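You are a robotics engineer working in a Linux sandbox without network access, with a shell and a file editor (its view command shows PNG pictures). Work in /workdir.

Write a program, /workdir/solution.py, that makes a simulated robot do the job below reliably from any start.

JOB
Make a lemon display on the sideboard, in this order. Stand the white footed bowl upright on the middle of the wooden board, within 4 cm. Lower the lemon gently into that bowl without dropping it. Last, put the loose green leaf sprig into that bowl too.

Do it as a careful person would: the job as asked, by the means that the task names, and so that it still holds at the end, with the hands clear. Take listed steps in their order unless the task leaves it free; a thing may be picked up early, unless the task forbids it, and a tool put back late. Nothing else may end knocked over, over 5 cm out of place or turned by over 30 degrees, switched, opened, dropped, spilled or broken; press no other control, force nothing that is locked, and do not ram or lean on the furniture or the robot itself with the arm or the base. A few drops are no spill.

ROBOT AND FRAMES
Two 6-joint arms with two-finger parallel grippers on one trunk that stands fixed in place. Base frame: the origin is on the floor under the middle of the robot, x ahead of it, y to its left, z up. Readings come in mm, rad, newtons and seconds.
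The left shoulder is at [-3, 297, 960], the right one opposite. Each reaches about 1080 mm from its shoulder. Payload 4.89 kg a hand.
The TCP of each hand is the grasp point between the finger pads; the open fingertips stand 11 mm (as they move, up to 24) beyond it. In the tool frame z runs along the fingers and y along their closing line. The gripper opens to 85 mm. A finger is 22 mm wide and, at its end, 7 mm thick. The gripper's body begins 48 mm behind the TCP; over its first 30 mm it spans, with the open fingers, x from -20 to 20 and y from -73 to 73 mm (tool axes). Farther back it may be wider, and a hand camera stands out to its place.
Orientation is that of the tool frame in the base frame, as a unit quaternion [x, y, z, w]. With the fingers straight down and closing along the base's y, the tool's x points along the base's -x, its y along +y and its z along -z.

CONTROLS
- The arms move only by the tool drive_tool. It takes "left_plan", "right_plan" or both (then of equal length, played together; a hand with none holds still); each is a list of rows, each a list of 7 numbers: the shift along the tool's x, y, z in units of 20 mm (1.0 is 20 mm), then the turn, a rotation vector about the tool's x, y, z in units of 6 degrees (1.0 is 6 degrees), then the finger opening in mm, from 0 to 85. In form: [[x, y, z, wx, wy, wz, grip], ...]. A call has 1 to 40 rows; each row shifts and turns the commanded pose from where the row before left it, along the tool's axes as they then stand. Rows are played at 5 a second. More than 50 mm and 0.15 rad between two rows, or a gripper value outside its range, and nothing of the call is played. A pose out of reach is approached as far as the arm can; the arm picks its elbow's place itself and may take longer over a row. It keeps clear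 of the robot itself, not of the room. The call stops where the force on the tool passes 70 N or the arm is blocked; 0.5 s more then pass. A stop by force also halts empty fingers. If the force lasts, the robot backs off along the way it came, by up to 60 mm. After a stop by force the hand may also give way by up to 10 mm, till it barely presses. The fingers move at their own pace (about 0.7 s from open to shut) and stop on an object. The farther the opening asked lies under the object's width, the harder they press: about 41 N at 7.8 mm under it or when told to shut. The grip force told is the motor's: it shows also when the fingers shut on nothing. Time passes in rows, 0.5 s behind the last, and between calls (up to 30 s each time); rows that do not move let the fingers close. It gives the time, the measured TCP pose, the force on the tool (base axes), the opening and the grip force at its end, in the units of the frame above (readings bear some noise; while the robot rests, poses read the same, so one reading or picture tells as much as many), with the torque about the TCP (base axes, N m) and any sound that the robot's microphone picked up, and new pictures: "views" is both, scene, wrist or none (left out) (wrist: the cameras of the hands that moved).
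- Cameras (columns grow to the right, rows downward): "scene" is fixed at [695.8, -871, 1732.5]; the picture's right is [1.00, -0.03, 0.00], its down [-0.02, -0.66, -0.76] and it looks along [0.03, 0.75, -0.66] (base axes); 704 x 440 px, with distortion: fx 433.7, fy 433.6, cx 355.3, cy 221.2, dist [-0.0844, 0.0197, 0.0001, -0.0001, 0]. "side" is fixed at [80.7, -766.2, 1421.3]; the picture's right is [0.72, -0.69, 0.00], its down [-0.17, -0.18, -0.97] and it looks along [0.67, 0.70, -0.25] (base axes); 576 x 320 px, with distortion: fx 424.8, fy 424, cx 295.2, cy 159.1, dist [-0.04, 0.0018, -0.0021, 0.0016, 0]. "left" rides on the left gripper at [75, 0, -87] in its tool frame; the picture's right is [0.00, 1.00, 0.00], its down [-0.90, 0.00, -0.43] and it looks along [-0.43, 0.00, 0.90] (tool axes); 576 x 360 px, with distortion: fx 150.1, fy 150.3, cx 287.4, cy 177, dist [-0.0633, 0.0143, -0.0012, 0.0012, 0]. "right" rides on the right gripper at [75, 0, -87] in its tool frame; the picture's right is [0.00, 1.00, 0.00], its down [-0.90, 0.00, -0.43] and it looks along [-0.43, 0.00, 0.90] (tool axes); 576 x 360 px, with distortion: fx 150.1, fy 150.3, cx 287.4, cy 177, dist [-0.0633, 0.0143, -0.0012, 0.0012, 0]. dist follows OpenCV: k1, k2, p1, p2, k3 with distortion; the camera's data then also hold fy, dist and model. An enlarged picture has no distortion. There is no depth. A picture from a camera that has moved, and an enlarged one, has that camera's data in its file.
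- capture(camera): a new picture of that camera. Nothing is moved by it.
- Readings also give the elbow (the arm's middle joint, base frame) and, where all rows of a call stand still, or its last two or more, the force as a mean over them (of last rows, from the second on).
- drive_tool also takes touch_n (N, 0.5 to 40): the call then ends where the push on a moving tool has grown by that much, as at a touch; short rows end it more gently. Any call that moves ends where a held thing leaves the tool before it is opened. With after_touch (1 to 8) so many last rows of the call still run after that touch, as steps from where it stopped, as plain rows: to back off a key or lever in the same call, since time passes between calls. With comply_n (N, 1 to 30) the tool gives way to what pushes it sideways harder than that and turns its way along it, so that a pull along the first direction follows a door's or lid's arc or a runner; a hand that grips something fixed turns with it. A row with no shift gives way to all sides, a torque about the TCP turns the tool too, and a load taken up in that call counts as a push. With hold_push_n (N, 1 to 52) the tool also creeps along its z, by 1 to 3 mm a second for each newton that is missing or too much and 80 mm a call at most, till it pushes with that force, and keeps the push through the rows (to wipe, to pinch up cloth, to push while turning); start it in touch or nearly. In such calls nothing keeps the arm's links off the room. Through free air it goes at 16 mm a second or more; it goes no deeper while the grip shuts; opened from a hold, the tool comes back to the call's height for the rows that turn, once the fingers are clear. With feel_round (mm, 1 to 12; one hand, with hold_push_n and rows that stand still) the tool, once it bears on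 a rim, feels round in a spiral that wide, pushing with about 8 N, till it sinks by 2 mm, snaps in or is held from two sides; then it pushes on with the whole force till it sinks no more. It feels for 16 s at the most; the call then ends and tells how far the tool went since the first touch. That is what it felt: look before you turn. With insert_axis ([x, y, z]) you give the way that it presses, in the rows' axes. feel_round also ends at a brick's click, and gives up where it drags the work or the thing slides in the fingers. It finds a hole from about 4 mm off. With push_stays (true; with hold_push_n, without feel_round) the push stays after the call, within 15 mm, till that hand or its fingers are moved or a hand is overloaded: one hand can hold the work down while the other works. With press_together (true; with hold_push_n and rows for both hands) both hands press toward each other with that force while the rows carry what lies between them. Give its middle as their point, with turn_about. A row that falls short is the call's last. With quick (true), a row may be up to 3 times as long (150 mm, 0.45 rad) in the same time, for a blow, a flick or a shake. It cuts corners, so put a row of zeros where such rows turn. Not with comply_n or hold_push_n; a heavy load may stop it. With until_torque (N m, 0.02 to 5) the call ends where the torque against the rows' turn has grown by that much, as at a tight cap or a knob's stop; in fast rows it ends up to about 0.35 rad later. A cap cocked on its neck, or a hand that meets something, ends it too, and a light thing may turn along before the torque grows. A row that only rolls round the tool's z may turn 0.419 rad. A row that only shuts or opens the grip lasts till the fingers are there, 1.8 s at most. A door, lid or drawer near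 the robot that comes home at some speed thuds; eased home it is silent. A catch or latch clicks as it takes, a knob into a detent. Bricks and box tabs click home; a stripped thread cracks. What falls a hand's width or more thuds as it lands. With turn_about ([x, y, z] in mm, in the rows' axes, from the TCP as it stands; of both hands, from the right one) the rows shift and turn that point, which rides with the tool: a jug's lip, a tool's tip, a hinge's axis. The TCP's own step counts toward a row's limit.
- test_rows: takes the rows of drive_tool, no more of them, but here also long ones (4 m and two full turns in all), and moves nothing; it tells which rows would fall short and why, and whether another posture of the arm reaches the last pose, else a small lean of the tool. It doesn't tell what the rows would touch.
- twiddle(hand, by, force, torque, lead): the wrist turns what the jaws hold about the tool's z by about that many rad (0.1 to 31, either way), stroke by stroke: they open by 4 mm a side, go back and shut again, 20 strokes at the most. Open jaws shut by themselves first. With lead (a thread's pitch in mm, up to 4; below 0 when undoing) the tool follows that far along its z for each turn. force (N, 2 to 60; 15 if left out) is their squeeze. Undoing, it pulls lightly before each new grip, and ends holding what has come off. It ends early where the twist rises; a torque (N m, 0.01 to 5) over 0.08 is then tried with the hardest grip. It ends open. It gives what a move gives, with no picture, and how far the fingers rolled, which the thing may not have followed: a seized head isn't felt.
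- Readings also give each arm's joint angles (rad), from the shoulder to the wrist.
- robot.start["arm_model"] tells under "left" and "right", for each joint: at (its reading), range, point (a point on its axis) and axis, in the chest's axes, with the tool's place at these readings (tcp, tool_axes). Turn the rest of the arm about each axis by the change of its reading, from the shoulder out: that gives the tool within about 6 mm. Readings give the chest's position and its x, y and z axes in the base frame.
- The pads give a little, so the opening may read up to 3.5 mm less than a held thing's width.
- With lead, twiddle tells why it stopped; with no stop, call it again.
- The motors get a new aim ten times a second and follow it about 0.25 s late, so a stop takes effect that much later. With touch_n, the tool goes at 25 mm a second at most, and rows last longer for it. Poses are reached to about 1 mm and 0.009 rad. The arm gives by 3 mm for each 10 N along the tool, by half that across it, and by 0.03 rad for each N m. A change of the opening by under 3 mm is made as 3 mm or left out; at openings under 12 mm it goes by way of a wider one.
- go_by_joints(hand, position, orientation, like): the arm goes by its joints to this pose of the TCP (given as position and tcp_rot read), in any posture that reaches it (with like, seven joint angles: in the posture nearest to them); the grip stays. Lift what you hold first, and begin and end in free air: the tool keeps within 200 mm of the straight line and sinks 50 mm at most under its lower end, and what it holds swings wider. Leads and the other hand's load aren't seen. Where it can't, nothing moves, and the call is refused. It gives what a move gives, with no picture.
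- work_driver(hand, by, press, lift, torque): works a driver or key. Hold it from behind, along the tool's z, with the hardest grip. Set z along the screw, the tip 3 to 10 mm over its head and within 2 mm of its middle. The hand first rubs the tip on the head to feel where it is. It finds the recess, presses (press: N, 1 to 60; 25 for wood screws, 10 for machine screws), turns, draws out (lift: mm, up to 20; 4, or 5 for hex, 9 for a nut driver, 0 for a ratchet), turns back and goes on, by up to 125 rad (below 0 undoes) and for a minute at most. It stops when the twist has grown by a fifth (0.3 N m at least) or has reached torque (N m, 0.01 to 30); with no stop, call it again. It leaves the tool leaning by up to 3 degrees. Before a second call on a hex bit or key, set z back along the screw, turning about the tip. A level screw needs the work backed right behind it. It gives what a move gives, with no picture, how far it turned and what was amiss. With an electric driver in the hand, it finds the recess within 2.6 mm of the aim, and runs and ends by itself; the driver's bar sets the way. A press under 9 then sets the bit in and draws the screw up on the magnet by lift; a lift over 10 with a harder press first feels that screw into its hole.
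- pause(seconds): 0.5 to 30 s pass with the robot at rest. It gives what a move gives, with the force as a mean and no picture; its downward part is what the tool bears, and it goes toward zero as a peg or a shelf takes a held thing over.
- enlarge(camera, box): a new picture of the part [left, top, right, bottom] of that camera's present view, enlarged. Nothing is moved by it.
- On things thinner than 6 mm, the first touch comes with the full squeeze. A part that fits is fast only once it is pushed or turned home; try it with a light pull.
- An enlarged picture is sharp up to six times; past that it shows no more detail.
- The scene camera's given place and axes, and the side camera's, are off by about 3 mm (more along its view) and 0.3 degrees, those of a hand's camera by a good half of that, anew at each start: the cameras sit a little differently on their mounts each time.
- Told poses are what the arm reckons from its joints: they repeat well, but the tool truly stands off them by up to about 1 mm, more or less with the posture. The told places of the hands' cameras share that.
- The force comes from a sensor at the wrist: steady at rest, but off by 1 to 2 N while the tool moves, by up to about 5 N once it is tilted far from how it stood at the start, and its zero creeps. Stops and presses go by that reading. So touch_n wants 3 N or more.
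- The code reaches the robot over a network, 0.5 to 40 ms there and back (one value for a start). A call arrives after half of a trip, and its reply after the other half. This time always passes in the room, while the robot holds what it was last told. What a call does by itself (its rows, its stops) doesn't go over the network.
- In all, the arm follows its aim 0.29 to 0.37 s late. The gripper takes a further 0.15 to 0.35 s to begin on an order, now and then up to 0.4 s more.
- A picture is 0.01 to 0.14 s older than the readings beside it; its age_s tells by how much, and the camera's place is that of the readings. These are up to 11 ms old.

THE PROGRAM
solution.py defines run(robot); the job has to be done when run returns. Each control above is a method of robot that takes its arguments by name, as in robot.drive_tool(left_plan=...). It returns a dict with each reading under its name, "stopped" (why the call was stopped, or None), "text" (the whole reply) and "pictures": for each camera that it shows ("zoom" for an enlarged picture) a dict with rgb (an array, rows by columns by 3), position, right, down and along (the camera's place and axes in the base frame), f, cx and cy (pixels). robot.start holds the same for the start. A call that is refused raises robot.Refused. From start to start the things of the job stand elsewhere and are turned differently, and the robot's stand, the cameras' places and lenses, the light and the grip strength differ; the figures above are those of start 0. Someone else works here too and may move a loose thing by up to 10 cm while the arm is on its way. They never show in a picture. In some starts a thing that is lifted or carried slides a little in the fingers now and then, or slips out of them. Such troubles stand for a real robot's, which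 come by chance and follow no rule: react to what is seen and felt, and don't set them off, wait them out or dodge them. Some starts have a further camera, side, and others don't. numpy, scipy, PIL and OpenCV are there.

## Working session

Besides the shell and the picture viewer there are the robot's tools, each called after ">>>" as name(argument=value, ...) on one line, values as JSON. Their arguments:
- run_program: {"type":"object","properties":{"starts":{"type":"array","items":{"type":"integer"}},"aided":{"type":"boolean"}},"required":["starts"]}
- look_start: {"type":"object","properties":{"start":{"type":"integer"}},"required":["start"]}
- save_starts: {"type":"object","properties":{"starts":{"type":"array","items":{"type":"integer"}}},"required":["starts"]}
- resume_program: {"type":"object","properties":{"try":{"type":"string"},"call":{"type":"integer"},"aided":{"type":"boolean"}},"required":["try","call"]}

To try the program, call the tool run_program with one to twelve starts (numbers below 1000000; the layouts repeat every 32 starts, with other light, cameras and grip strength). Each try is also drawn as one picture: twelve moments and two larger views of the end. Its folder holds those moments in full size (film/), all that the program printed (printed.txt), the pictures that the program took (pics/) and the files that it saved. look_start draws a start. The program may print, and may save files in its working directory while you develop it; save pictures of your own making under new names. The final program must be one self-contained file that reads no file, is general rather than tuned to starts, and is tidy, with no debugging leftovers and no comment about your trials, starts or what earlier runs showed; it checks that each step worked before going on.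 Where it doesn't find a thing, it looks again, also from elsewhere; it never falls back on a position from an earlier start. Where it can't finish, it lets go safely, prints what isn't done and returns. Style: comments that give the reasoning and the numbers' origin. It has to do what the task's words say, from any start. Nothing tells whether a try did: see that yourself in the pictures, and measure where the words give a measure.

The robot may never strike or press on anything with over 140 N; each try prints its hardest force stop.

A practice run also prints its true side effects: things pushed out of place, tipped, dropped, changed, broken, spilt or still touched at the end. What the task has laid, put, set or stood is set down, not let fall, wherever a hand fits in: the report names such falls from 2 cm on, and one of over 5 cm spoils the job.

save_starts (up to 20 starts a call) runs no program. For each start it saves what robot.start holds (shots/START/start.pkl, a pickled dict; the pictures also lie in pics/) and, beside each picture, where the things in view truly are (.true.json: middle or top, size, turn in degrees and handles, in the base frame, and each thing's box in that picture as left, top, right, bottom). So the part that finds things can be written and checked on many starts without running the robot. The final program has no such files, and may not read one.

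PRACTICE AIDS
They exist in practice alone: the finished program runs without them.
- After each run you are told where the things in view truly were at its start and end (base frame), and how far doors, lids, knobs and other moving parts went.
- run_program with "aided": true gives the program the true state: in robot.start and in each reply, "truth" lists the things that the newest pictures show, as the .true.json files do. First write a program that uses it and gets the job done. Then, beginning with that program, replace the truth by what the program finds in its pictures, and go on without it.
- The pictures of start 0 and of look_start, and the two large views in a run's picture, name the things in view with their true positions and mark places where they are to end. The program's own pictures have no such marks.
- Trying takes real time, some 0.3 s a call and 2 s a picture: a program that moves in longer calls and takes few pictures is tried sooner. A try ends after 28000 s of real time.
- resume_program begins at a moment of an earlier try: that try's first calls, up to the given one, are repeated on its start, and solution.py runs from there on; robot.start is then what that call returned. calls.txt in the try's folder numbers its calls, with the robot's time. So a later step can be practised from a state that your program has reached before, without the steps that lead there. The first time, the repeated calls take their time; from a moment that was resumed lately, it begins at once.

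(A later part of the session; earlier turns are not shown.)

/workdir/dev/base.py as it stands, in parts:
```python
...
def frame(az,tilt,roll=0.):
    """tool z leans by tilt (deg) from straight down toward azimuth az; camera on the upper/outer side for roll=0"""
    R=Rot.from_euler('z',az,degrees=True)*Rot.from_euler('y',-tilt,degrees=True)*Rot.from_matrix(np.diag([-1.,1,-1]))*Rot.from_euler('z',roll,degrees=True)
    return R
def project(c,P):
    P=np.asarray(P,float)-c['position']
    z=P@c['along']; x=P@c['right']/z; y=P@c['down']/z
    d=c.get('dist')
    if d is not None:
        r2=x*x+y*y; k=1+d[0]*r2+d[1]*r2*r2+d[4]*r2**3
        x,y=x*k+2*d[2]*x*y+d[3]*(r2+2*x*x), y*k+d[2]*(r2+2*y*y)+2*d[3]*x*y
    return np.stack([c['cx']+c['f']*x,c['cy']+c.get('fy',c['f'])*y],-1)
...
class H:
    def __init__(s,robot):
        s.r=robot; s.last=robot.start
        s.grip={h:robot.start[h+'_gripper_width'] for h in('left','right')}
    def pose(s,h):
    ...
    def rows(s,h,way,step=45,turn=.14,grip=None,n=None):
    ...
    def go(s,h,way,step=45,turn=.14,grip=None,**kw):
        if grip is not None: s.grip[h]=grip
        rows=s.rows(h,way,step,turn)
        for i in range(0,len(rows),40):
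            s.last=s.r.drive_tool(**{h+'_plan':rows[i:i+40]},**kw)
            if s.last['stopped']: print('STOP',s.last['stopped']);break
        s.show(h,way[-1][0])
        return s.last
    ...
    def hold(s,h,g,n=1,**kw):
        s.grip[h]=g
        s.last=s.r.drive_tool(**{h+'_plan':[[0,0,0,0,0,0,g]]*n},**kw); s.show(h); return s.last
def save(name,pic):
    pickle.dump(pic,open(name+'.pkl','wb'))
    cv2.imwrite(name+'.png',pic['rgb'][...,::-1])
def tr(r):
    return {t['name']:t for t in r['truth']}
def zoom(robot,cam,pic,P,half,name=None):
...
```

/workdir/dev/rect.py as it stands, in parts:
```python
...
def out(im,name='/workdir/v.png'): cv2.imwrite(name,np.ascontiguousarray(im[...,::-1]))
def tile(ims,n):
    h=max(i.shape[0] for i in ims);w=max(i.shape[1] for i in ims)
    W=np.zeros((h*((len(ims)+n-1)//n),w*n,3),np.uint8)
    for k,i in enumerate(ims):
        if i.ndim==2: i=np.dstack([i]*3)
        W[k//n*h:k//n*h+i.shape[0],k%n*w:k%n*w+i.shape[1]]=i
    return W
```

View /workdir/v.png

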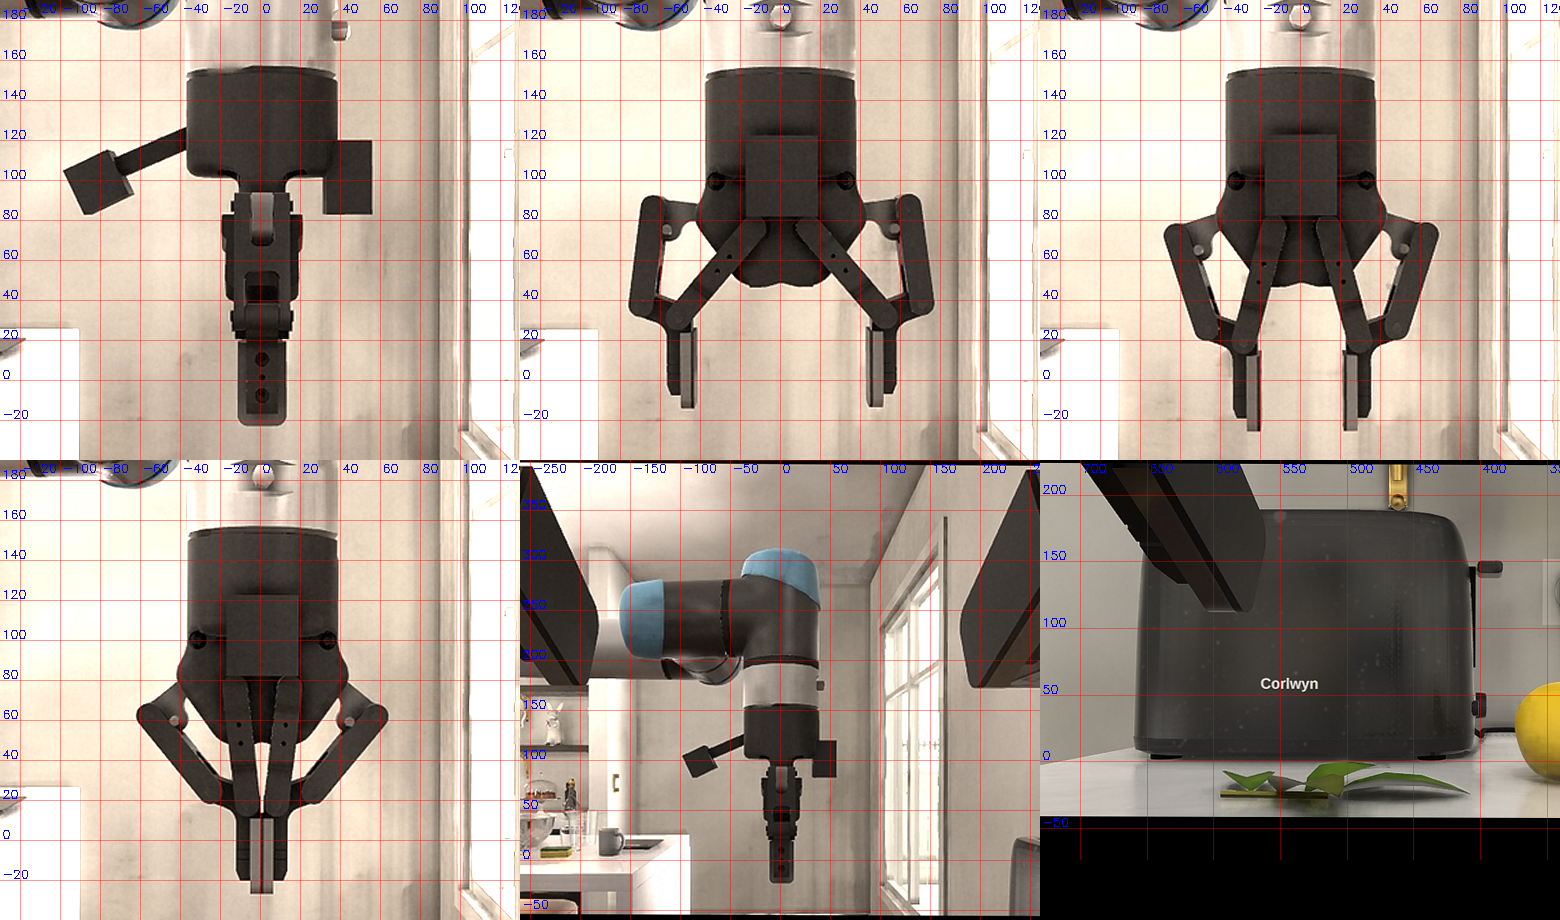

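View /workdir/v2.png

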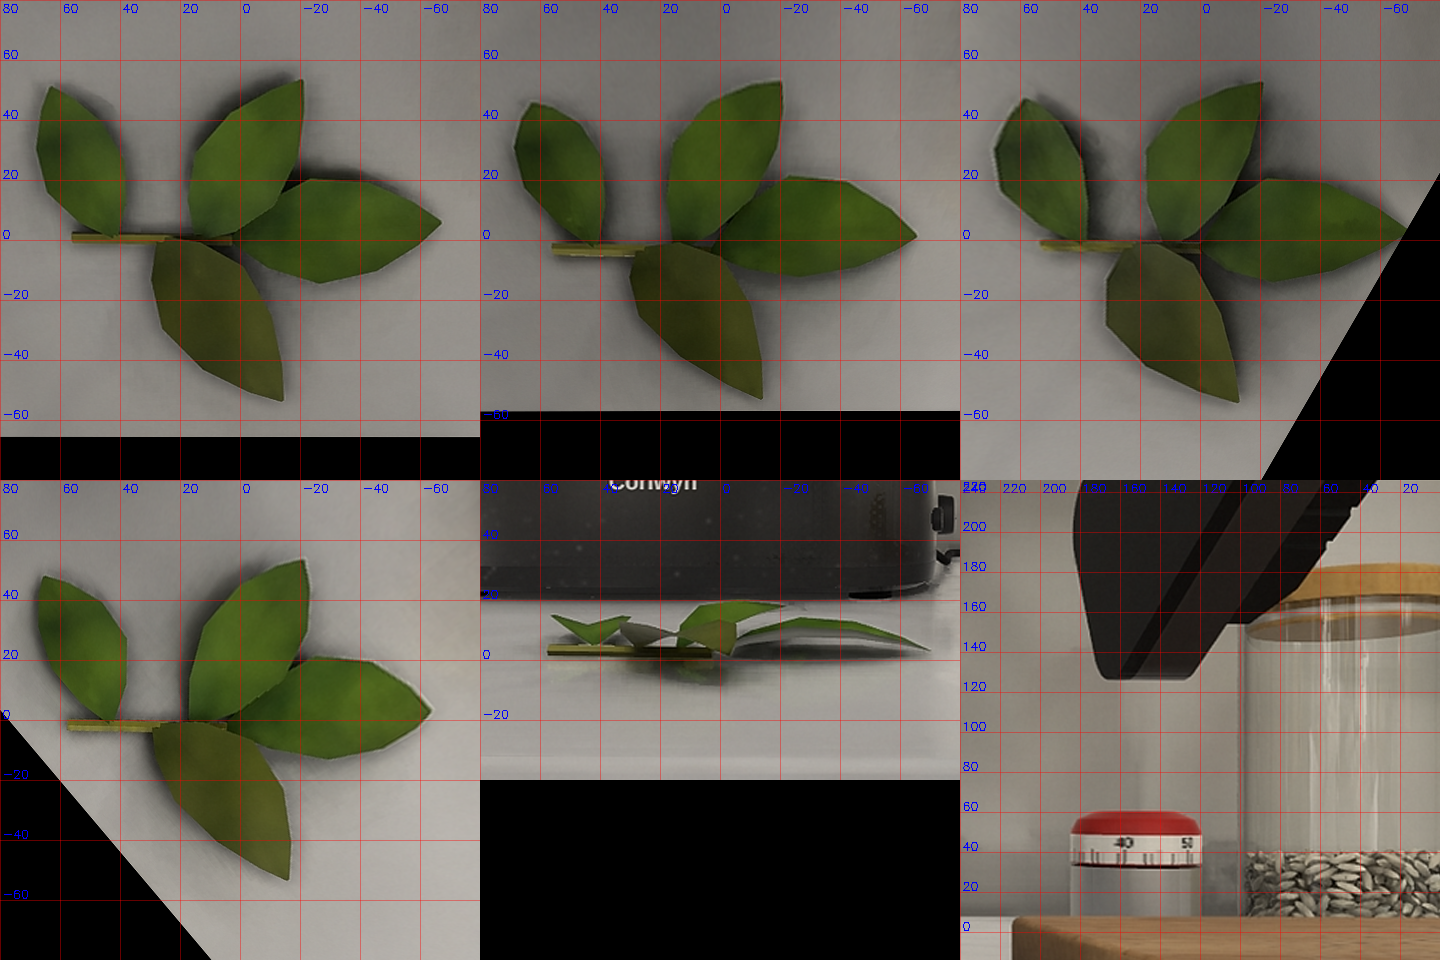

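```bash
cd /workdir/dev; tail -3 ../runs/004_start0/calls.txt; cat > e4.py <<'E'
def run(robot):
    m=H(robot)
    r=robot.capture(camera='scene'); T=tr(r); pic=r['pictures']['scene']
    s=np.array(T['leaf sprig']['centre']); L=np.array(T['lemon']['centre']); b=np.array(T['footed bowl']['centre'])
    R=frame(0,0,0)
    m.go('left',[([600,200,1200],R)],grip=0)
    for d in [0,25,45,60,75]:
        p=b+[0,d,0]
        m.go('left',[([p[0],p[1],1150],R),([p[0],p[1],1085],R)])
        r=m.go('left',[([p[0],p[1],1000],R)],step=3,touch_n=3)
        print('probe',d,r['left_position'][2]-24.5-936)
        m.go('left',[([p[0],p[1],1150],R)])
    m.go('left',[([800,200,1180],R),([L[0],L[1],1100],frame(0,10,0))],grip=85)
    R=frame(13,10,0)
    m.go('left',[(L-60*R.apply([0,0,1]),R),(L,R)],step=20,views='wrist')
    m.hold('left',0,4)
    r=m.go('left',[(L+[0,0,20],R)],step=10,views='wrist');print(tr(r).get('lemon'))
    r=robot.pause(seconds=1);print(r['left_mean force'])
    R=frame(0,0,0)
    r=m.go('left',[([L[0]-20,L[1],1175],R),([b[0],b[1]+35,1175],R),([b[0],b[1]+35,1080],R)],step=30,views='wrist');print(tr(r).get('lemon'))
    r=m.go('left',[([b[0],b[1]+35,1020],R)],step=2,touch_n=3,views='wrist');print(tr(r).get('lemon'))
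    r=m.hold('left',76,4,views='wrist');print(tr(r).get('lemon'))
    r=m.go('left',[([b[0],b[1]+35,1175],R)],step=20,views='wrist');print(tr(r).get('lemon'))
    robot.pause(seconds=3);r=robot.capture(camera='left');print(tr(r).get('lemon'))
    zoom(robot,'left',r['pictures']['left'],b+[0,0,60],130,'a')
    m.go('left',[([s[0],s[1],1175],R)],grip=52)
    a=np.radians(T['leaf sprig']['yaw']); ex=np.array([np.cos(a),np.sin(a),0]);ey=np.array([-ex[1],ex[0],0])
    R=frame(np.degrees(a),0,0)
    g=s+36*ex+4*ey; g[2]=914+24.5+2
    r=m.go('left',[(g+[0,0,60],R),(g+[0,0,25],R)],views='wrist')
    r=m.go('left',[(g,R)],step=3,touch_n=4,views='wrist')
    r=m.hold('left',0,4,views='wrist');print(tr(r).get('leaf sprig'));save('b',r['pictures']['left'])
    r=m.go('left',[(g+[0,0,30],R)],step=10,views='wrist');print(tr(r).get('leaf sprig'));save('c',r['pictures']['left'])
    zoom(robot,'scene',pic,g,100,'d')
E
cat base.py e4.py > ../solution.py
```

```text
25 44.2 s drive_tool
26 45.8 s drive_tool
27 48.5 s drive_tool
```

>>> resume_program(try="004_start0", call=27, aided=true)

```text
start 0: the program ran to its end; ended at 128 s after 36 calls; force stops 0; side effects: sprig is still touched; picture: runs/006_start0/film.png
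truly, at the start (base frame, mm): footed bowl middle [938.0, -369.0, 1005.0], turned -66.0 degrees; chopping board top [810.0, 83.0, 936.0], turned 90.0 degrees; lemon middle [837.0, 349.0, 943.0], turned 103.0 degrees; leaf sprig middle [772.0, 475.0, 921.0], turned -91.0 degrees
truly, at the end (base frame, mm): footed bowl middle [800.0, 90.0, 1027.0], turned -30.0 degrees; chopping board top [810.0, 83.0, 936.0], turned 90.0 degrees; lemon middle [795.0, 132.0, 1060.0], turned 90.0 degrees; leaf sprig middle [772.0, 474.0, 951.0], turned -89.0 degrees; toaster lever middle [1000.0, 511.0, 1040.0], slid to -0.0 (shut 0.0, open 76.0); toaster middle [1000.0, 542.0, 1009.0], turned 0.0 degrees; left sideboard drawer middle [847.0, 400.0, 733.0], slid to 0.0 (shut 0.0, open 330.0); toaster browning dial middle [1030.0, 402.0, 952.0], turned to 100.0 degrees (shut 0.0, open 250.0); wooden board middle [810.0, 83.0, 925.0], turned 90.0 degrees; toaster cord middle [1162.0, 342.0, 944.0]; dial middle [1100.0, 150.0, 962.0], turned to 0.0 degrees (shut 0.0, open 355.0); kitchen timer middle [1100.0, 150.0, 931.0], turned 0.0 degrees
truly, parts that move: right sideboard drawer slides from 0 (shut) to 330 (open) mm: 0 at the start, 0 to 0 on the way, 0 at the end; dial turns from 0 (shut) to 355 (open) degrees: 0 at the start, 0 to 0 on the way, 0 at the end; toaster browning dial turns from 0 (shut) to 250 (open) degrees: 100 at the start, 100 to 100 on the way, 100 at the end; left sideboard drawer slides from 0 (shut) to 330 (open) mm: 0 at the start, 0 to 0 on the way, 0 at the end; toaster lever slides from 0 (shut) to 76 (open) mm: -0 at the start, -0 to -0 on the way, -0 at the end; toaster cancel button slides from 0 (shut) to 2 (open) mm: -0 at the start, -0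 to -0 on the way, -0 at the end
re': [799.0, 138.0, 1173.0], 'size': [62.0, 64.0, 80.0], 'yaw': 109.0, 'tilt': 86, 'foot_top_z': [1129.0, 1218.0]}
STOP stopped in row 19 (left hand): the force on the tool changed by as much as was asked; the commanded pose now lies on the row's line, as far along as the tool got
t 109.0 left [799.8, 126.9, 1061.2] err [ 0.8  7.9 41.2] F [-0.3, -0.8, 0.9] M [0.02, -0.05, 0.03] w 55.6 35.7 q [0.208, 0.756, 0.0, 0.73, 1.494, 1.569, 0.206]
{'name': 'lemon', 'centre': [799.0, 127.0, 1061.0], 'size': [62.0, 64.0, 80.0], 'yaw': 108.0, 'tilt': 87, 'foot_top_z': [1016.0, 1105.0]}
t 110.8 left [799.4, 126.2, 1060.8] err None F [0.0, -3.0, 0.2] M [0.09, 0.03, 0.0] w 75.6 0.0 q [0.209, 0.757, 0.0, 0.728, 1.492, 1.571, 0.206]
{'name': 'lemon', 'centre': [795.0, 132.0, 1060.0], 'size': [62.0, 64.0, 80.0], 'yaw': 90.0, 'tilt': 96, 'foot_top_z': [1014.0, 1105.0]}
t 112.8 left [798.2, 120.4, 1164.9] err [ -0.8   1.4 -10.1] F [-0.1, -0.1, 0.8] M [0.0, -0.01, 0.0] w 75.9 0.0 q [0.215, 0.979, 0.0, 0.03, 1.012, 1.567, 0.213]
{'name': 'lemon', 'centre': [795.0, 132.0, 1060.0], 'size': [62.0, 64.0, 80.0], 'yaw': 90.0, 'tilt': 96, 'foot_top_z': [1014.0, 1105.0]}
{'name': 'lemon', 'centre': [795.0, 132.0, 1060.0], 'size': [62.0, 64.0, 80.0], 'yaw': 90.0, 'tilt': 96, 'foot_top_z': [1014.0, 1105.0]}
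[156, 70, 364, 279] 1.61 times; it has an f, cx and cy of its own
t 118.6 left [770.4, 475.2, 1176.0] err [-1.6  0.2  1. ] F [0.1, -0.9, 0.1] M [0.13, -0.02, -0.01] w 52.1 0.0 q [-0.267, 0.541, 0.0, 0.789, 1.33, 1.569, -0.262]
t 122.0 left [774.9, 439.5, 965.0] err [-0.5  0.6 -0.5] F [0.2, -0.1, -0.2] M [0.03, -0.01, -0.01] w 52.1 0.0 q [-0.215, 0.565, 0.0, 1.292, 1.854, 1.576, -1.803]
t 124.4 left [775.9, 439.7, 941.1] err [0.5 0.8 0.6] F [0.1, 0.0, 0.4] M [-0.01, 0.01, 0.02] w 52.1 0.0 q [-0.215, 0.583, 0.0, 1.332, 1.918, 1.574, -1.803]
t 126.5 left [775.9, 439.7, 941.1] err None F [0.4, 0.1, 0.7] M [-0.02, 0.04, 0.01] w 34.3 40.8 q [-0.215, 0.583, 0.0, 1.332, 1.918, 1.574, -1.803]
{'name': 'leaf sprig', 'centre': [773.0, 476.0, 921.0], 'size': [139.0, 108.0, 19.0], 'yaw': -89.0, 'tilt': 2, 'foot_top_z': [908.0, 934.0]}
t 127.7 left [775.1, 438.4, 970.5] err [-0.3 -0.5  0. ] F [-0.3, -0.4, -0.4] M [0.06, -0.04, 0.0] w 34.3 40.7 q [-0.216, 0.559, 0.0, 1.292, 1.852, 1.566, -1.805]
{'name': 'leaf sprig', 'centre': [772.0, 474.0, 950.0], 'size': [139.0, 108.0, 19.0], 'yaw': -89.0, 'tilt': 2, 'foot_top_z': [938.0, 963.0]}
[336, 117, 395, 175] 7.54 times; it has an f, cx and cy of its own
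```

```bash
cd /workdir/runs/006_start0; head -42 printed.txt | cut -c1-180 | grep -v STOP; cd ../../dev; python3 -c "
from rect import *
d='../runs/006_start0/'
out(tile([cv2.imread(d+f)[...,::-1] for f in ['a.png','b.png','c.png','d.png']],2))"
```

```text
t 50.5 left [600.3, 200.7, 1200.8] err [0.3 0.7 0.8] F [-0.6, 0.1, 0.8] M [-0.03, -0.1, -0.01] w 0.0 31.1 q [0.152, 0.192, 0.0, 1.211, 1.403, 1.566, 0.15]
t 53.3 left [793.3, 88.0, 1150.1] err [-5.7  4.  65.1] F [-0.2, 0.0, 0.0] M [-0.01, -0.04, 0.0] w 0.0 31.2 q [0.258, 1.002, 0.0, 0.024, 1.028, 1.574, 0.267]
t 60.9 left [796.5, 85.3, 1054.4] err [-2.5  1.3 54.4] F [-0.2, 0.1, 0.9] M [0.0, -0.03, 0.01] w 0.0 30.6 q [0.262, 0.81, 0.0, 0.651, 1.463, 1.574, 0.26]
probe 0 93.90000000000009
t 63.0 left [798.1, 84.6, 1141.6] err [-0.9  0.6 -8.4] F [0.0, -0.3, 0.4] M [0.06, 0.0, 0.02] w 0.0 31.1 q [0.262, 1.014, 0.0, 0.026, 1.044, 1.573, 0.26]
t 64.3 left [798.7, 108.5, 1084.9] err [-0.3 -0.5 -0.1] F [0.2, -0.1, 0.7] M [0.03, 0.02, 0.0] w 0.0 31.2 q [0.232, 0.798, 0.0, 0.593, 1.393, 1.571, 0.23]
t 67.4 left [798.7, 108.3, 1054.4] err [-0.3 -0.7 54.4] F [-0.1, 0.5, 1.5] M [-0.05, 0.07, 0.04] w 0.0 30.5 q [0.232, 0.782, 0.0, 0.702, 1.485, 1.571, 0.232]
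probe 25 93.90000000000009
t 68.8 left [799.6, 108.8, 1150.4] err [ 0.6 -0.2  0.4] F [0.3, -0.2, 0.2] M [0.04, 0.08, -0.01] w 0.0 31.1 q [0.23, 0.96, 0.0, 0.108, 1.066, 1.569, 0.23]
t 70.9 left [799.2, 128.4, 1085.0] err [ 0.2 -0.6  0. ] F [0.1, -0.2, 0.1] M [0.01, 0.02, 0.01] w 0.0 30.9 q [0.206, 0.777, 0.0, 0.63, 1.401, 1.571, 0.206]
t 74.0 left [799.4, 128.3, 1054.6] err [ 0.4 -0.7 54.6] F [-0.6, 0.2, 1.1] M [0.01, -0.04, 0.02] w 0.0 30.9 q [0.206, 0.763, 0.0, 0.733, 1.492, 1.569, 0.206]
probe 45 94.09999999999991
t 75.2 left [799.0, 129.2, 1149.2] err [ 0.   0.2 -0.8] F [-0.1, 0.0, 0.1] M [0.01, -0.02, 0.01] w 0.0 30.8 q [0.206, 0.85, 0.0, 0.326, 1.182, 1.571, 0.206]
t 76.5 left [797.9, 144.1, 1085.6] err [-1.1  0.1  0.6] F [-0.3, -0.4, -0.1] M [0.06, -0.04, -0.01] w 0.0 31.0 q [0.187, 0.744, 0.0, 0.686, 1.433, 1.571, 0.187]
t 78.7 left [797.7, 143.8, 1066.3] err [-1.3 -0.2 66.3] F [-0.8, -0.7, 1.0] M [0.07, -0.07, 0.03] w 0.0 31.0 q [0.188, 0.738, 0.0, 0.747, 1.484, 1.573, 0.187]
probe 60 105.79999999999995
t 79.7 left [799.5, 144.1, 1150.6] err [0.5 0.1 0.6] F [-0.4, -0.3, 0.3] M [0.05, -0.03, -0.01] w 0.0 30.8 q [0.187, 0.827, 0.0, 0.365, 1.196, 1.571, 0.187]
t 80.9 left [798.2, 159.0, 1085.2] err [-0.8  0.   0.2] F [0.1, -1.2, 1.4] M [0.12, 0.03, 0.0] w 0.0 31.3 q [0.168, 0.728, 0.0, 0.714, 1.442, 1.571, 0.168]
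t 81.9 left [798.2, 158.9, 1084.8] err [-0.8 -0.1 84.8] F [0.2, -1.0, 0.3] M [0.08, 0.02, 0.0] w 0.0 30.9 q [0.168, 0.728, 0.0, 0.717, 1.445, 1.571, 0.168]
probe 75 124.29999999999995
t 82.9 left [800.0, 159.6, 1150.3] err [1.  0.6 0.3] F [-0.3, -0.1, -0.4] M [0.0, -0.04, -0.02] w 0.0 31.0 q [0.166, 0.798, 0.0, 0.421, 1.22, 1.571, 0.166]
t 84.7 left [835.8, 349.1, 1100.7] err [-1.2  0.1  0.7] F [-0.1, -0.8, 1.2] M [0.12, 0.01, 0.01] w 85.0 0.0 q [-0.089, 0.588, 0.0, 0.958, 1.714, 1.55, -0.089]
t 86.9 left [837.1, 349.0, 941.7] err [ 0.1  0.  -1.3] F [-0.3, 0.1, 1.5] M [-0.02, 0.01, 0.0] w 85.0 0.1 q [-0.073, 0.663, 0.0, 1.251, 2.084, 1.599, 0.154]
t 89.5 left [836.9, 349.0, 943.1] err None F [-0.5, 0.2, 3.8] M [-0.01, -0.01, 0.01] w 55.6 36.3 q [-0.072, 0.66, 0.0, 1.253, 2.086, 1.599, 0.154]
t 90.5 left [837.2, 349.1, 961.8] err [ 0.2  0.1 -1.2] F [-0.4, 0.1, -0.8] M [0.0, -0.05, -0.03] w 55.6 36.2 q [-0.072, 0.646, 0.0, 1.225, 2.044, 1.599, 0.154]
{'name': 'lemon', 'centre': [837.0, 349.0, 961.0], 'size': [62.0, 64.0, 80.0], 'yaw': 103.0, 'tilt': 96, 'foot_top_z': [916.0, 1007.0]}
[-0.24, -0.11, -0.82]
t 96.0 left [798.8, 137.9, 1173.8] err [-0.2 18.9 93.8] F [-0.2, 0.2, -0.8] M [-0.03, -0.06, 0.0] w 55.6 35.4 q [0.194, 0.97, 0.0, 0.021, 0.995, 1.567, 0.19]
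{'name': 'lemon', 'centre': [799.0, 138.0, 1173.0], 'size': [62.0, 64.0, 80.0], 'yaw': 109.0, 'tilt': 86, 'foot_top_z': [1129.0, 1218.0]}
t 109.0 left [799.8, 126.9, 1061.2] err [ 0.8  7.9 41.2] F [-0.3, -0.8, 0.9] M [0.02, -0.05, 0.03] w 55.6 35.7 q [0.208, 0.756, 0.0, 0.73, 1.494, 1.569, 0.206]
{'name': 'lemon', 'centre': [799.0, 127.0, 1061.0], 'size': [62.0, 64.0, 80.0], 'yaw': 108.0, 'tilt': 87, 'foot_top_z': [1016.0, 1105.0]}
t 110.8 left [799.4, 126.2, 1060.8] err None F [0.0, -3.0, 0.2] M [0.09, 0.03, 0.0] w 75.6 0.0 q [0.209, 0.757, 0.0, 0.728, 1.492, 1.571, 0.206]
{'name': 'lemon', 'centre': [795.0, 132.0, 1060.0], 'size': [62.0, 64.0, 80.0], 'yaw': 90.0, 'tilt': 96, 'foot_top_z': [1014.0, 1105.0]}
t 112.8 left [798.2, 120.4, 1164.9] err [ -0.8   1.4 -10.1] F [-0.1, -0.1, 0.8] M [0.0, -0.01, 0.0] w 75.9 0.0 q [0.215, 0.979, 0.0, 0.03, 1.012, 1.567, 0.213]
{'name': 'lemon', 'centre': [795.0, 132.0, 1060.0], 'size': [62.0, 64.0, 80.0], 'yaw': 90.0, 'tilt': 96, 'foot_top_z': [1014.0, 1105.0]}
{'name': 'lemon', 'centre': [795.0, 132.0, 1060.0], 'size': [62.0, 64.0, 80.0], 'yaw': 90.0, 'tilt': 96, 'foot_top_z': [1014.0, 1105.0]}
```

View /workdir/v.png

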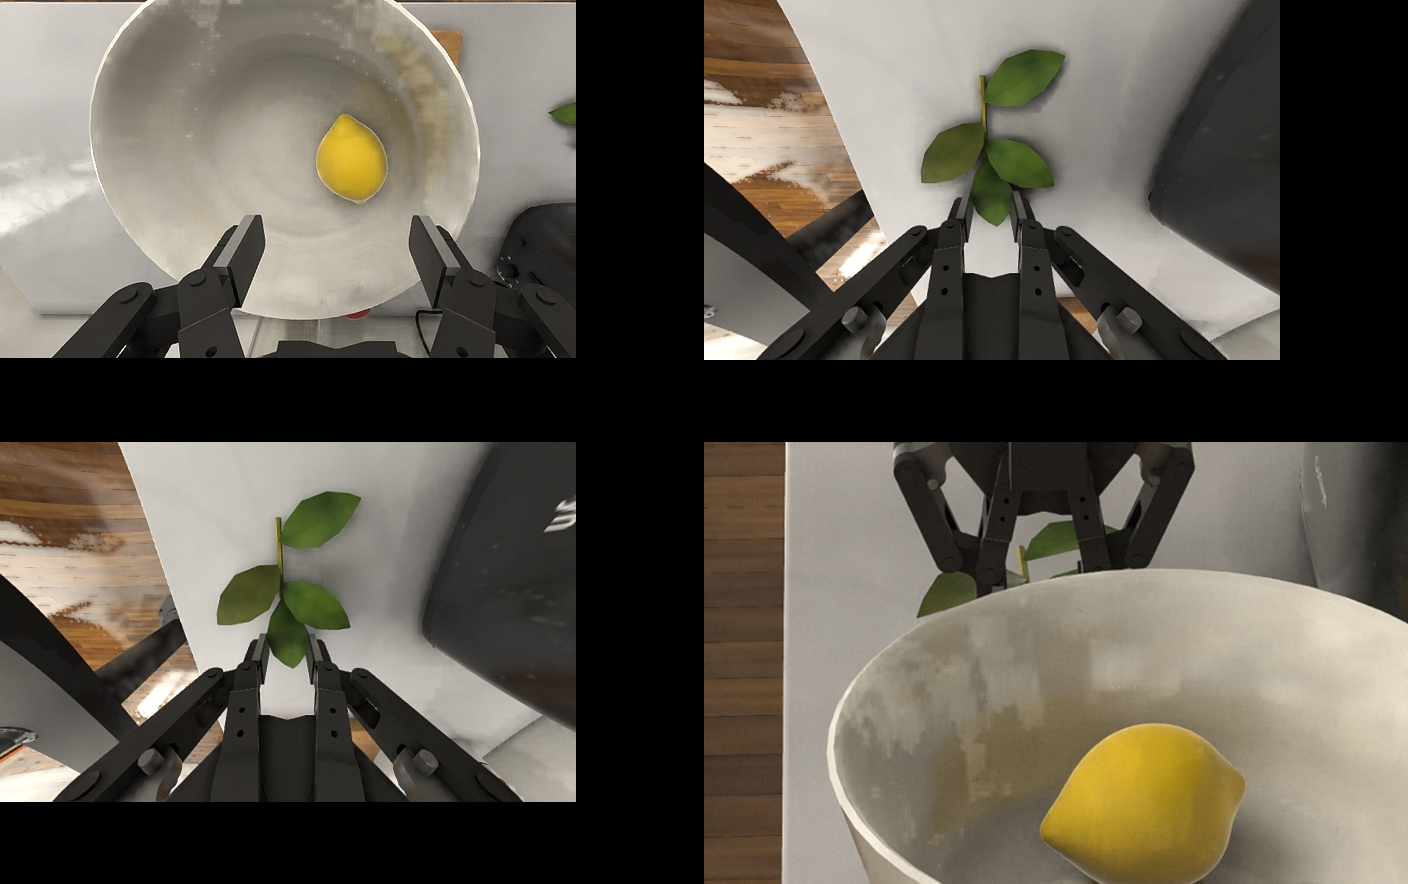

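```bash
cd /workdir/dev; cat > e5.py <<'E'
def run(robot):
    m=H(robot)
    R=frame(0,30,0)
    a=m.rows('left',[([600,420,1360],R)]); b=m.rows('right',[([600,-380,1360],R)])
    n=max(len(a),len(b))+1
    z=[0,0,0,0,0,0,85]
    r=robot.drive_tool(left_plan=a+[z]*(n-len(a)),right_plan=b+[z]*(n-len(b)),views='both')
    P=dict(r['pictures'])
    for h,y in(('left',380),('right',-330)):
        pic=P[h]
        uv=project(pic,[[850,y,960]])[0]
        box=[int(uv[0]-115),int(uv[1]-80),int(uv[0]+115),int(uv[1]+64)]
        P[h+'_z']=robot.enlarge(camera=h,box=box)['pictures']['zoom']
    pickle.dump(dict(pics=P,read={k:v for k,v in r.items() if k!='pictures'},truth=robot.start['truth']),open('survey.pkl','wb'))
    print(r['stopped'],r['left_position'],r['right_position'],list(robot.start['pictures']))
E
cat base.py e5.py > ../solution.py
```

```text
(no output)
```

>>> run_program(starts=[0,1,2,3,4,5,6,7,8,9,10,11], aided=true)

```text
start 0: the program ran to its end; ended at 3 s after 3 calls; force stops 0; side effects: none; picture: runs/007_start0/film.png
truly, at the start (base frame, mm): footed bowl middle [938.0, -369.0, 1005.0], turned -66.0 degrees; chopping board top [810.0, 83.0, 936.0], turned 90.0 degrees; lemon middle [837.0, 349.0, 943.0], turned 103.0 degrees; leaf sprig middle [772.0, 475.0, 921.0], turned -91.0 degrees
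truly, at the end (base frame, mm): footed bowl middle [938.0, -369.0, 1005.0], turned -66.0 degrees; chopping board top [810.0, 83.0, 936.0], turned 90.0 degrees; lemon middle [837.0, 349.0, 943.0], turned 103.0 degrees; leaf sprig middle [772.0, 475.0, 921.0], turned -91.0 degrees
None [599.8, 420.9, 1360.1] [600.2, -379.7, 1360.0] ['scene', 'right', 'left', 'side']

start 1: the program crashed; ended at 0 s after 1 calls; force stops 0; side effects: none; picture: runs/007_start1/film.png
truly, at the start (base frame, mm): footed bowl middle [1022.0, -456.0, 1005.0], turned -1.0 degrees; chopping board top [866.0, -125.0, 936.0], turned 91.0 degrees; lemon middle [881.0, 130.0, 942.0], turned 163.0 degrees; leaf sprig middle [721.0, 274.0, 921.0], turned -16.0 degrees
truly, at the end (base frame, mm): footed bowl middle [1022.0, -456.0, 1005.0], turned -1.0 degrees; chopping board top [866.0, -125.0, 936.0], turned 91.0 degrees; lemon middle [881.0, 130.0, 942.0], turned 163.0 degrees; leaf sprig middle [721.0, 274.0, 921.0], turned -16.0 degrees
Traceback (most recent call last):
  File "solution.py", line 84, in run
    r=robot.drive_tool(left_plan=a+[z]*(n-len(a)),right_plan=b+[z]*(n-len(b)),views='both')
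Refused: 85.3 is not a number from 0 to 85

start 2: the program crashed; ended at 0 s after 1 calls; force stops 0; side effects: none; picture: runs/007_start2/film.png
truly, at the start (base frame, mm): footed bowl middle [773.0, -351.0, 1005.0], turned -91.0 degrees; chopping board top [885.0, -26.0, 936.0], turned 90.0 degrees; lemon middle [1075.0, 413.0, 943.0], turned -69.0 degrees; leaf sprig middle [802.0, 492.0, 921.0], turned 42.0 degrees
truly, at the end (base frame, mm): footed bowl middle [773.0, -351.0, 1005.0], turned -91.0 degrees; chopping board top [885.0, -26.0, 936.0], turned 90.0 degrees; lemon middle [1075.0, 413.0, 943.0], turned -69.0 degrees; leaf sprig middle [802.0, 492.0, 921.0], turned 42.0 degrees
Traceback (most recent call last):
  File "solution.py", line 84, in run
    r=robot.drive_tool(left_plan=a+[z]*(n-len(a)),right_plan=b+[z]*(n-len(b)),views='both')
Refused: 85.2 is not a number from 0 to 85

start 3: the program crashed; ended at 0 s after 1 calls; force stops 0; side effects: none; picture: runs/007_start3/film.png
truly, at the start (base frame, mm): footed bowl middle [945.0, -397.0, 1005.0], turned -53.0 degrees; chopping board top [752.0, 60.0, 936.0], turned -178.0 degrees; lemon middle [777.0, 354.0, 943.0], turned 87.0 degrees; leaf sprig middle [658.0, 540.0, 921.0], turned -94.0 degrees
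truly, at the end (base frame, mm): footed bowl middle [945.0, -397.0, 1005.0], turned -53.0 degrees; chopping board top [752.0, 60.0, 936.0], turned -178.0 degrees; lemon middle [777.0, 354.0, 943.0], turned 87.0 degrees; leaf sprig middle [658.0, 540.0, 921.0], turned -94.0 degrees
Traceback (most recent call last):
  File "solution.py", line 84, in run
    r=robot.drive_tool(left_plan=a+[z]*(n-len(a)),right_plan=b+[z]*(n-len(b)),views='both')
Refused: 85.1 is not a number from 0 to 85

start 4: the program crashed; ended at 0 s after 1 calls; force stops 0; side effects: none; picture: runs/007_start4/film.png
truly, at the start (base frame, mm): footed bowl middle [875.0, -404.0, 1005.0], turned 15.0 degrees; chopping board top [750.0, -26.0, 936.0], turned -177.0 degrees; lemon middle [1046.0, 318.0, 943.0], turned -49.0 degrees; leaf sprig middle [782.0, 364.0, 921.0], turned 75.0 degrees
truly, at the end (base frame, mm): footed bowl middle [875.0, -404.0, 1005.0], turned 15.0 degrees; chopping board top [750.0, -26.0, 936.0], turned -177.0 degrees; lemon middle [1046.0, 318.0, 943.0], turned -49.0 degrees; leaf sprig middle [782.0, 364.0, 921.0], turned 75.0 degrees
Traceback (most recent call last):
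  File "solution.py", line 84, in run
    r=robot.drive_tool(left_plan=a+[z]*(n-len(a)),right_plan=b+[z]*(n-len(b)),views='both')
Refused: 85.1 is not a number from 0 to 85

start 5: the program crashed; ended at 0 s after 1 calls; force stops 0; side effects: none; picture: runs/007_start5/film.png
truly, at the start (base frame, mm): footed bowl middle [911.0, -352.0, 1005.0], turned -92.0 degrees; chopping board top [739.0, 40.0, 936.0], turned -89.0 degrees; lemon middle [962.0, 192.0, 943.0], turned -128.0 degrees; leaf sprig middle [740.0, 416.0, 921.0], turned 144.0 degrees
truly, at the end (base frame, mm): footed bowl middle [911.0, -352.0, 1005.0], turned -92.0 degrees; chopping board top [739.0, 40.0, 936.0], turned -89.0 degrees; lemon middle [962.0, 192.0, 943.0], turned -128.0 degrees; leaf sprig middle [740.0, 416.0, 921.0], turned 144.0 degrees
Traceback (most recent call last):
  File "solution.py", line 84, in run
    r=robot.drive_tool(left_plan=a+[z]*(n-len(a)),right_plan=b+[z]*(n-len(b)),views='both')
Refused: 85.3 is not a number from 0 to 85

start 6: the program crashed; ended at 0 s after 1 calls; force stops 0; side effects: none; picture: runs/007_start6/film.png
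truly, at the start (base frame, mm): footed bowl middle [971.0, -304.0, 1005.0], turned 10.0 degrees; chopping board top [833.0, 5.0, 936.0], turned -174.0 degrees; lemon middle [1061.0, 247.0, 944.0], turned -92.0 degrees; leaf sprig middle [765.0, 507.0, 921.0], turned -69.0 degrees
truly, at the end (base frame, mm): footed bowl middle [971.0, -304.0, 1005.0], turned 10.0 degrees; chopping board top [833.0, 5.0, 936.0], turned -174.0 degrees; lemon middle [1061.0, 247.0, 944.0], turned -92.0 degrees; leaf sprig middle [765.0, 507.0, 921.0], turned -69.0 degrees
Traceback (most recent call last):
  File "solution.py", line 84, in run
    r=robot.drive_tool(left_plan=a+[z]*(n-len(a)),right_plan=b+[z]*(n-len(b)),views='both')
Refused: 85.1 is not a number from 0 to 85

start 7: the program crashed; ended at 0 s after 1 calls; force stops 0; side effects: none; picture: runs/007_start7/film.png
truly, at the start (base frame, mm): footed bowl middle [819.0, -306.0, 1005.0], turned 173.0 degrees; chopping board top [693.0, 37.0, 936.0], turned -171.0 degrees; lemon middle [945.0, 287.0, 943.0], turned 31.0 degrees; leaf sprig middle [698.0, 359.0, 921.0], turned -61.0 degrees
truly, at the end (base frame, mm): footed bowl middle [819.0, -306.0, 1005.0], turned 173.0 degrees; chopping board top [693.0, 37.0, 936.0], turned -171.0 degrees; lemon middle [945.0, 287.0, 943.0], turned 31.0 degrees; leaf sprig middle [698.0, 359.0, 921.0], turned -61.0 degrees
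Traceback (most recent call last):
  File "solution.py", line 84, in run
    r=robot.drive_tool(left_plan=a+[z]*(n-len(a)),right_plan=b+[z]*(n-len(b)),views='both')
Refused: 85.3 is not a number from 0 to 85

start 8: the program crashed; ended at 0 s after 1 calls; force stops 0; side effects: none; picture: runs/007_start8/film.png
truly, at the start (base frame, mm): footed bowl middle [827.0, -340.0, 1005.0], turned 153.0 degrees; chopping board top [808.0, 108.0, 936.0], turned -86.0 degrees; lemon middle [781.0, 411.0, 942.0], turned 83.0 degrees; leaf sprig middle [710.0, 497.0, 921.0], turned -90.0 degrees
truly, at the end (base frame, mm): footed bowl middle [827.0, -340.0, 1005.0], turned 153.0 degrees; chopping board top [808.0, 108.0, 936.0], turned -86.0 degrees; lemon middle [781.0, 411.0, 942.0], turned 83.0 degrees; leaf sprig middle [710.0, 497.0, 921.0], turned -90.0 degrees
Traceback (most recent call last):
  File "solution.py", line 84, in run
    r=robot.drive_tool(left_plan=a+[z]*(n-len(a)),right_plan=b+[z]*(n-len(b)),views='both')
Refused: 85.3 is not a number from 0 to 85

start 9: the program crashed; ended at 0 s after 1 calls; force stops 0; side effects: none; picture: runs/007_start9/film.png
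truly, at the start (base frame, mm): footed bowl middle [792.0, -398.0, 1005.0], turned 160.0 degrees; chopping board top [787.0, 35.0, 936.0], turned 177.0 degrees; lemon middle [735.0, 369.0, 943.0], turned -105.0 degrees; leaf sprig middle [763.0, 306.0, 921.0], turned 163.0 degrees
truly, at the end (base frame, mm): footed bowl middle [792.0, -398.0, 1005.0], turned 160.0 degrees; chopping board top [787.0, 35.0, 936.0], turned 177.0 degrees; lemon middle [735.0, 369.0, 943.0], turned -105.0 degrees; leaf sprig middle [763.0, 306.0, 921.0], turned 163.0 degrees
Traceback (most recent call last):
  File "solution.py", line 84, in run
    r=robot.drive_tool(left_plan=a+[z]*(n-len(a)),right_plan=b+[z]*(n-len(b)),views='both')
Refused: 85.2 is not a number from 0 to 85

start 10: the program crashed; ended at 0 s after 1 calls; force stops 0; side effects: none; picture: runs/007_start10/film.png
truly, at the start (base frame, mm): footed bowl middle [721.0, -408.0, 1005.0], turned 163.0 degrees; chopping board top [736.0, -51.0, 936.0], turned -83.0 degrees; lemon middle [757.0, 216.0, 942.0], turned 90.0 degrees; leaf sprig middle [887.0, 326.0, 921.0], turned 1.0 degrees
truly, at the end (base frame, mm): footed bowl middle [721.0, -408.0, 1005.0], turned 163.0 degrees; chopping board top [736.0, -51.0, 936.0], turned -83.0 degrees; lemon middle [757.0, 216.0, 942.0], turned 90.0 degrees; leaf sprig middle [887.0, 326.0, 921.0], turned 1.0 degrees
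Traceback (most recent call last):
  File "solution.py", line 84, in run
    r=robot.drive_tool(left_plan=a+[z]*(n-len(a)),right_plan=b+[z]*(n-len(b)),views='both')
Refused: 85.3 is not a number from 0 to 85

start 11: the program crashed; ended at 0 s after 1 calls; force stops 0; side effects: none; picture: runs/007_start11/film.png
truly, at the start (base frame, mm): footed bowl middle [841.0, -465.0, 1005.0], turned -92.0 degrees; chopping board top [818.0, -172.0, 936.0], turned -172.0 degrees; lemon middle [1047.0, 132.0, 943.0], turned -10.0 degrees; leaf sprig middle [736.0, 268.0, 921.0], turned 8.0 degrees
truly, at the end (base frame, mm): footed bowl middle [841.0, -465.0, 1005.0], turned -92.0 degrees; chopping board top [818.0, -172.0, 936.0], turned -172.0 degrees; lemon middle [1047.0, 132.0, 943.0], turned -10.0 degrees; leaf sprig middle [736.0, 268.0, 921.0], turned 8.0 degrees
Traceback (most recent call last):
  File "solution.py", line 84, in run
    r=robot.drive_tool(left_plan=a+[z]*(n-len(a)),right_plan=b+[z]*(n-len(b)),views='both')
Refused: 85.1 is not a number from 0 to 85
```

```bash
cd /workdir/dev; sed -i "s/s.grip={h:robot.start\[h+'_gripper_width'\] for/s.grip={h:min(85,robot.start[h+'_gripper_width']) for/" base.py; sed -i '$d' e5.py; cat base.py e5.py > ../solution.py
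```

```text
(no output)
```

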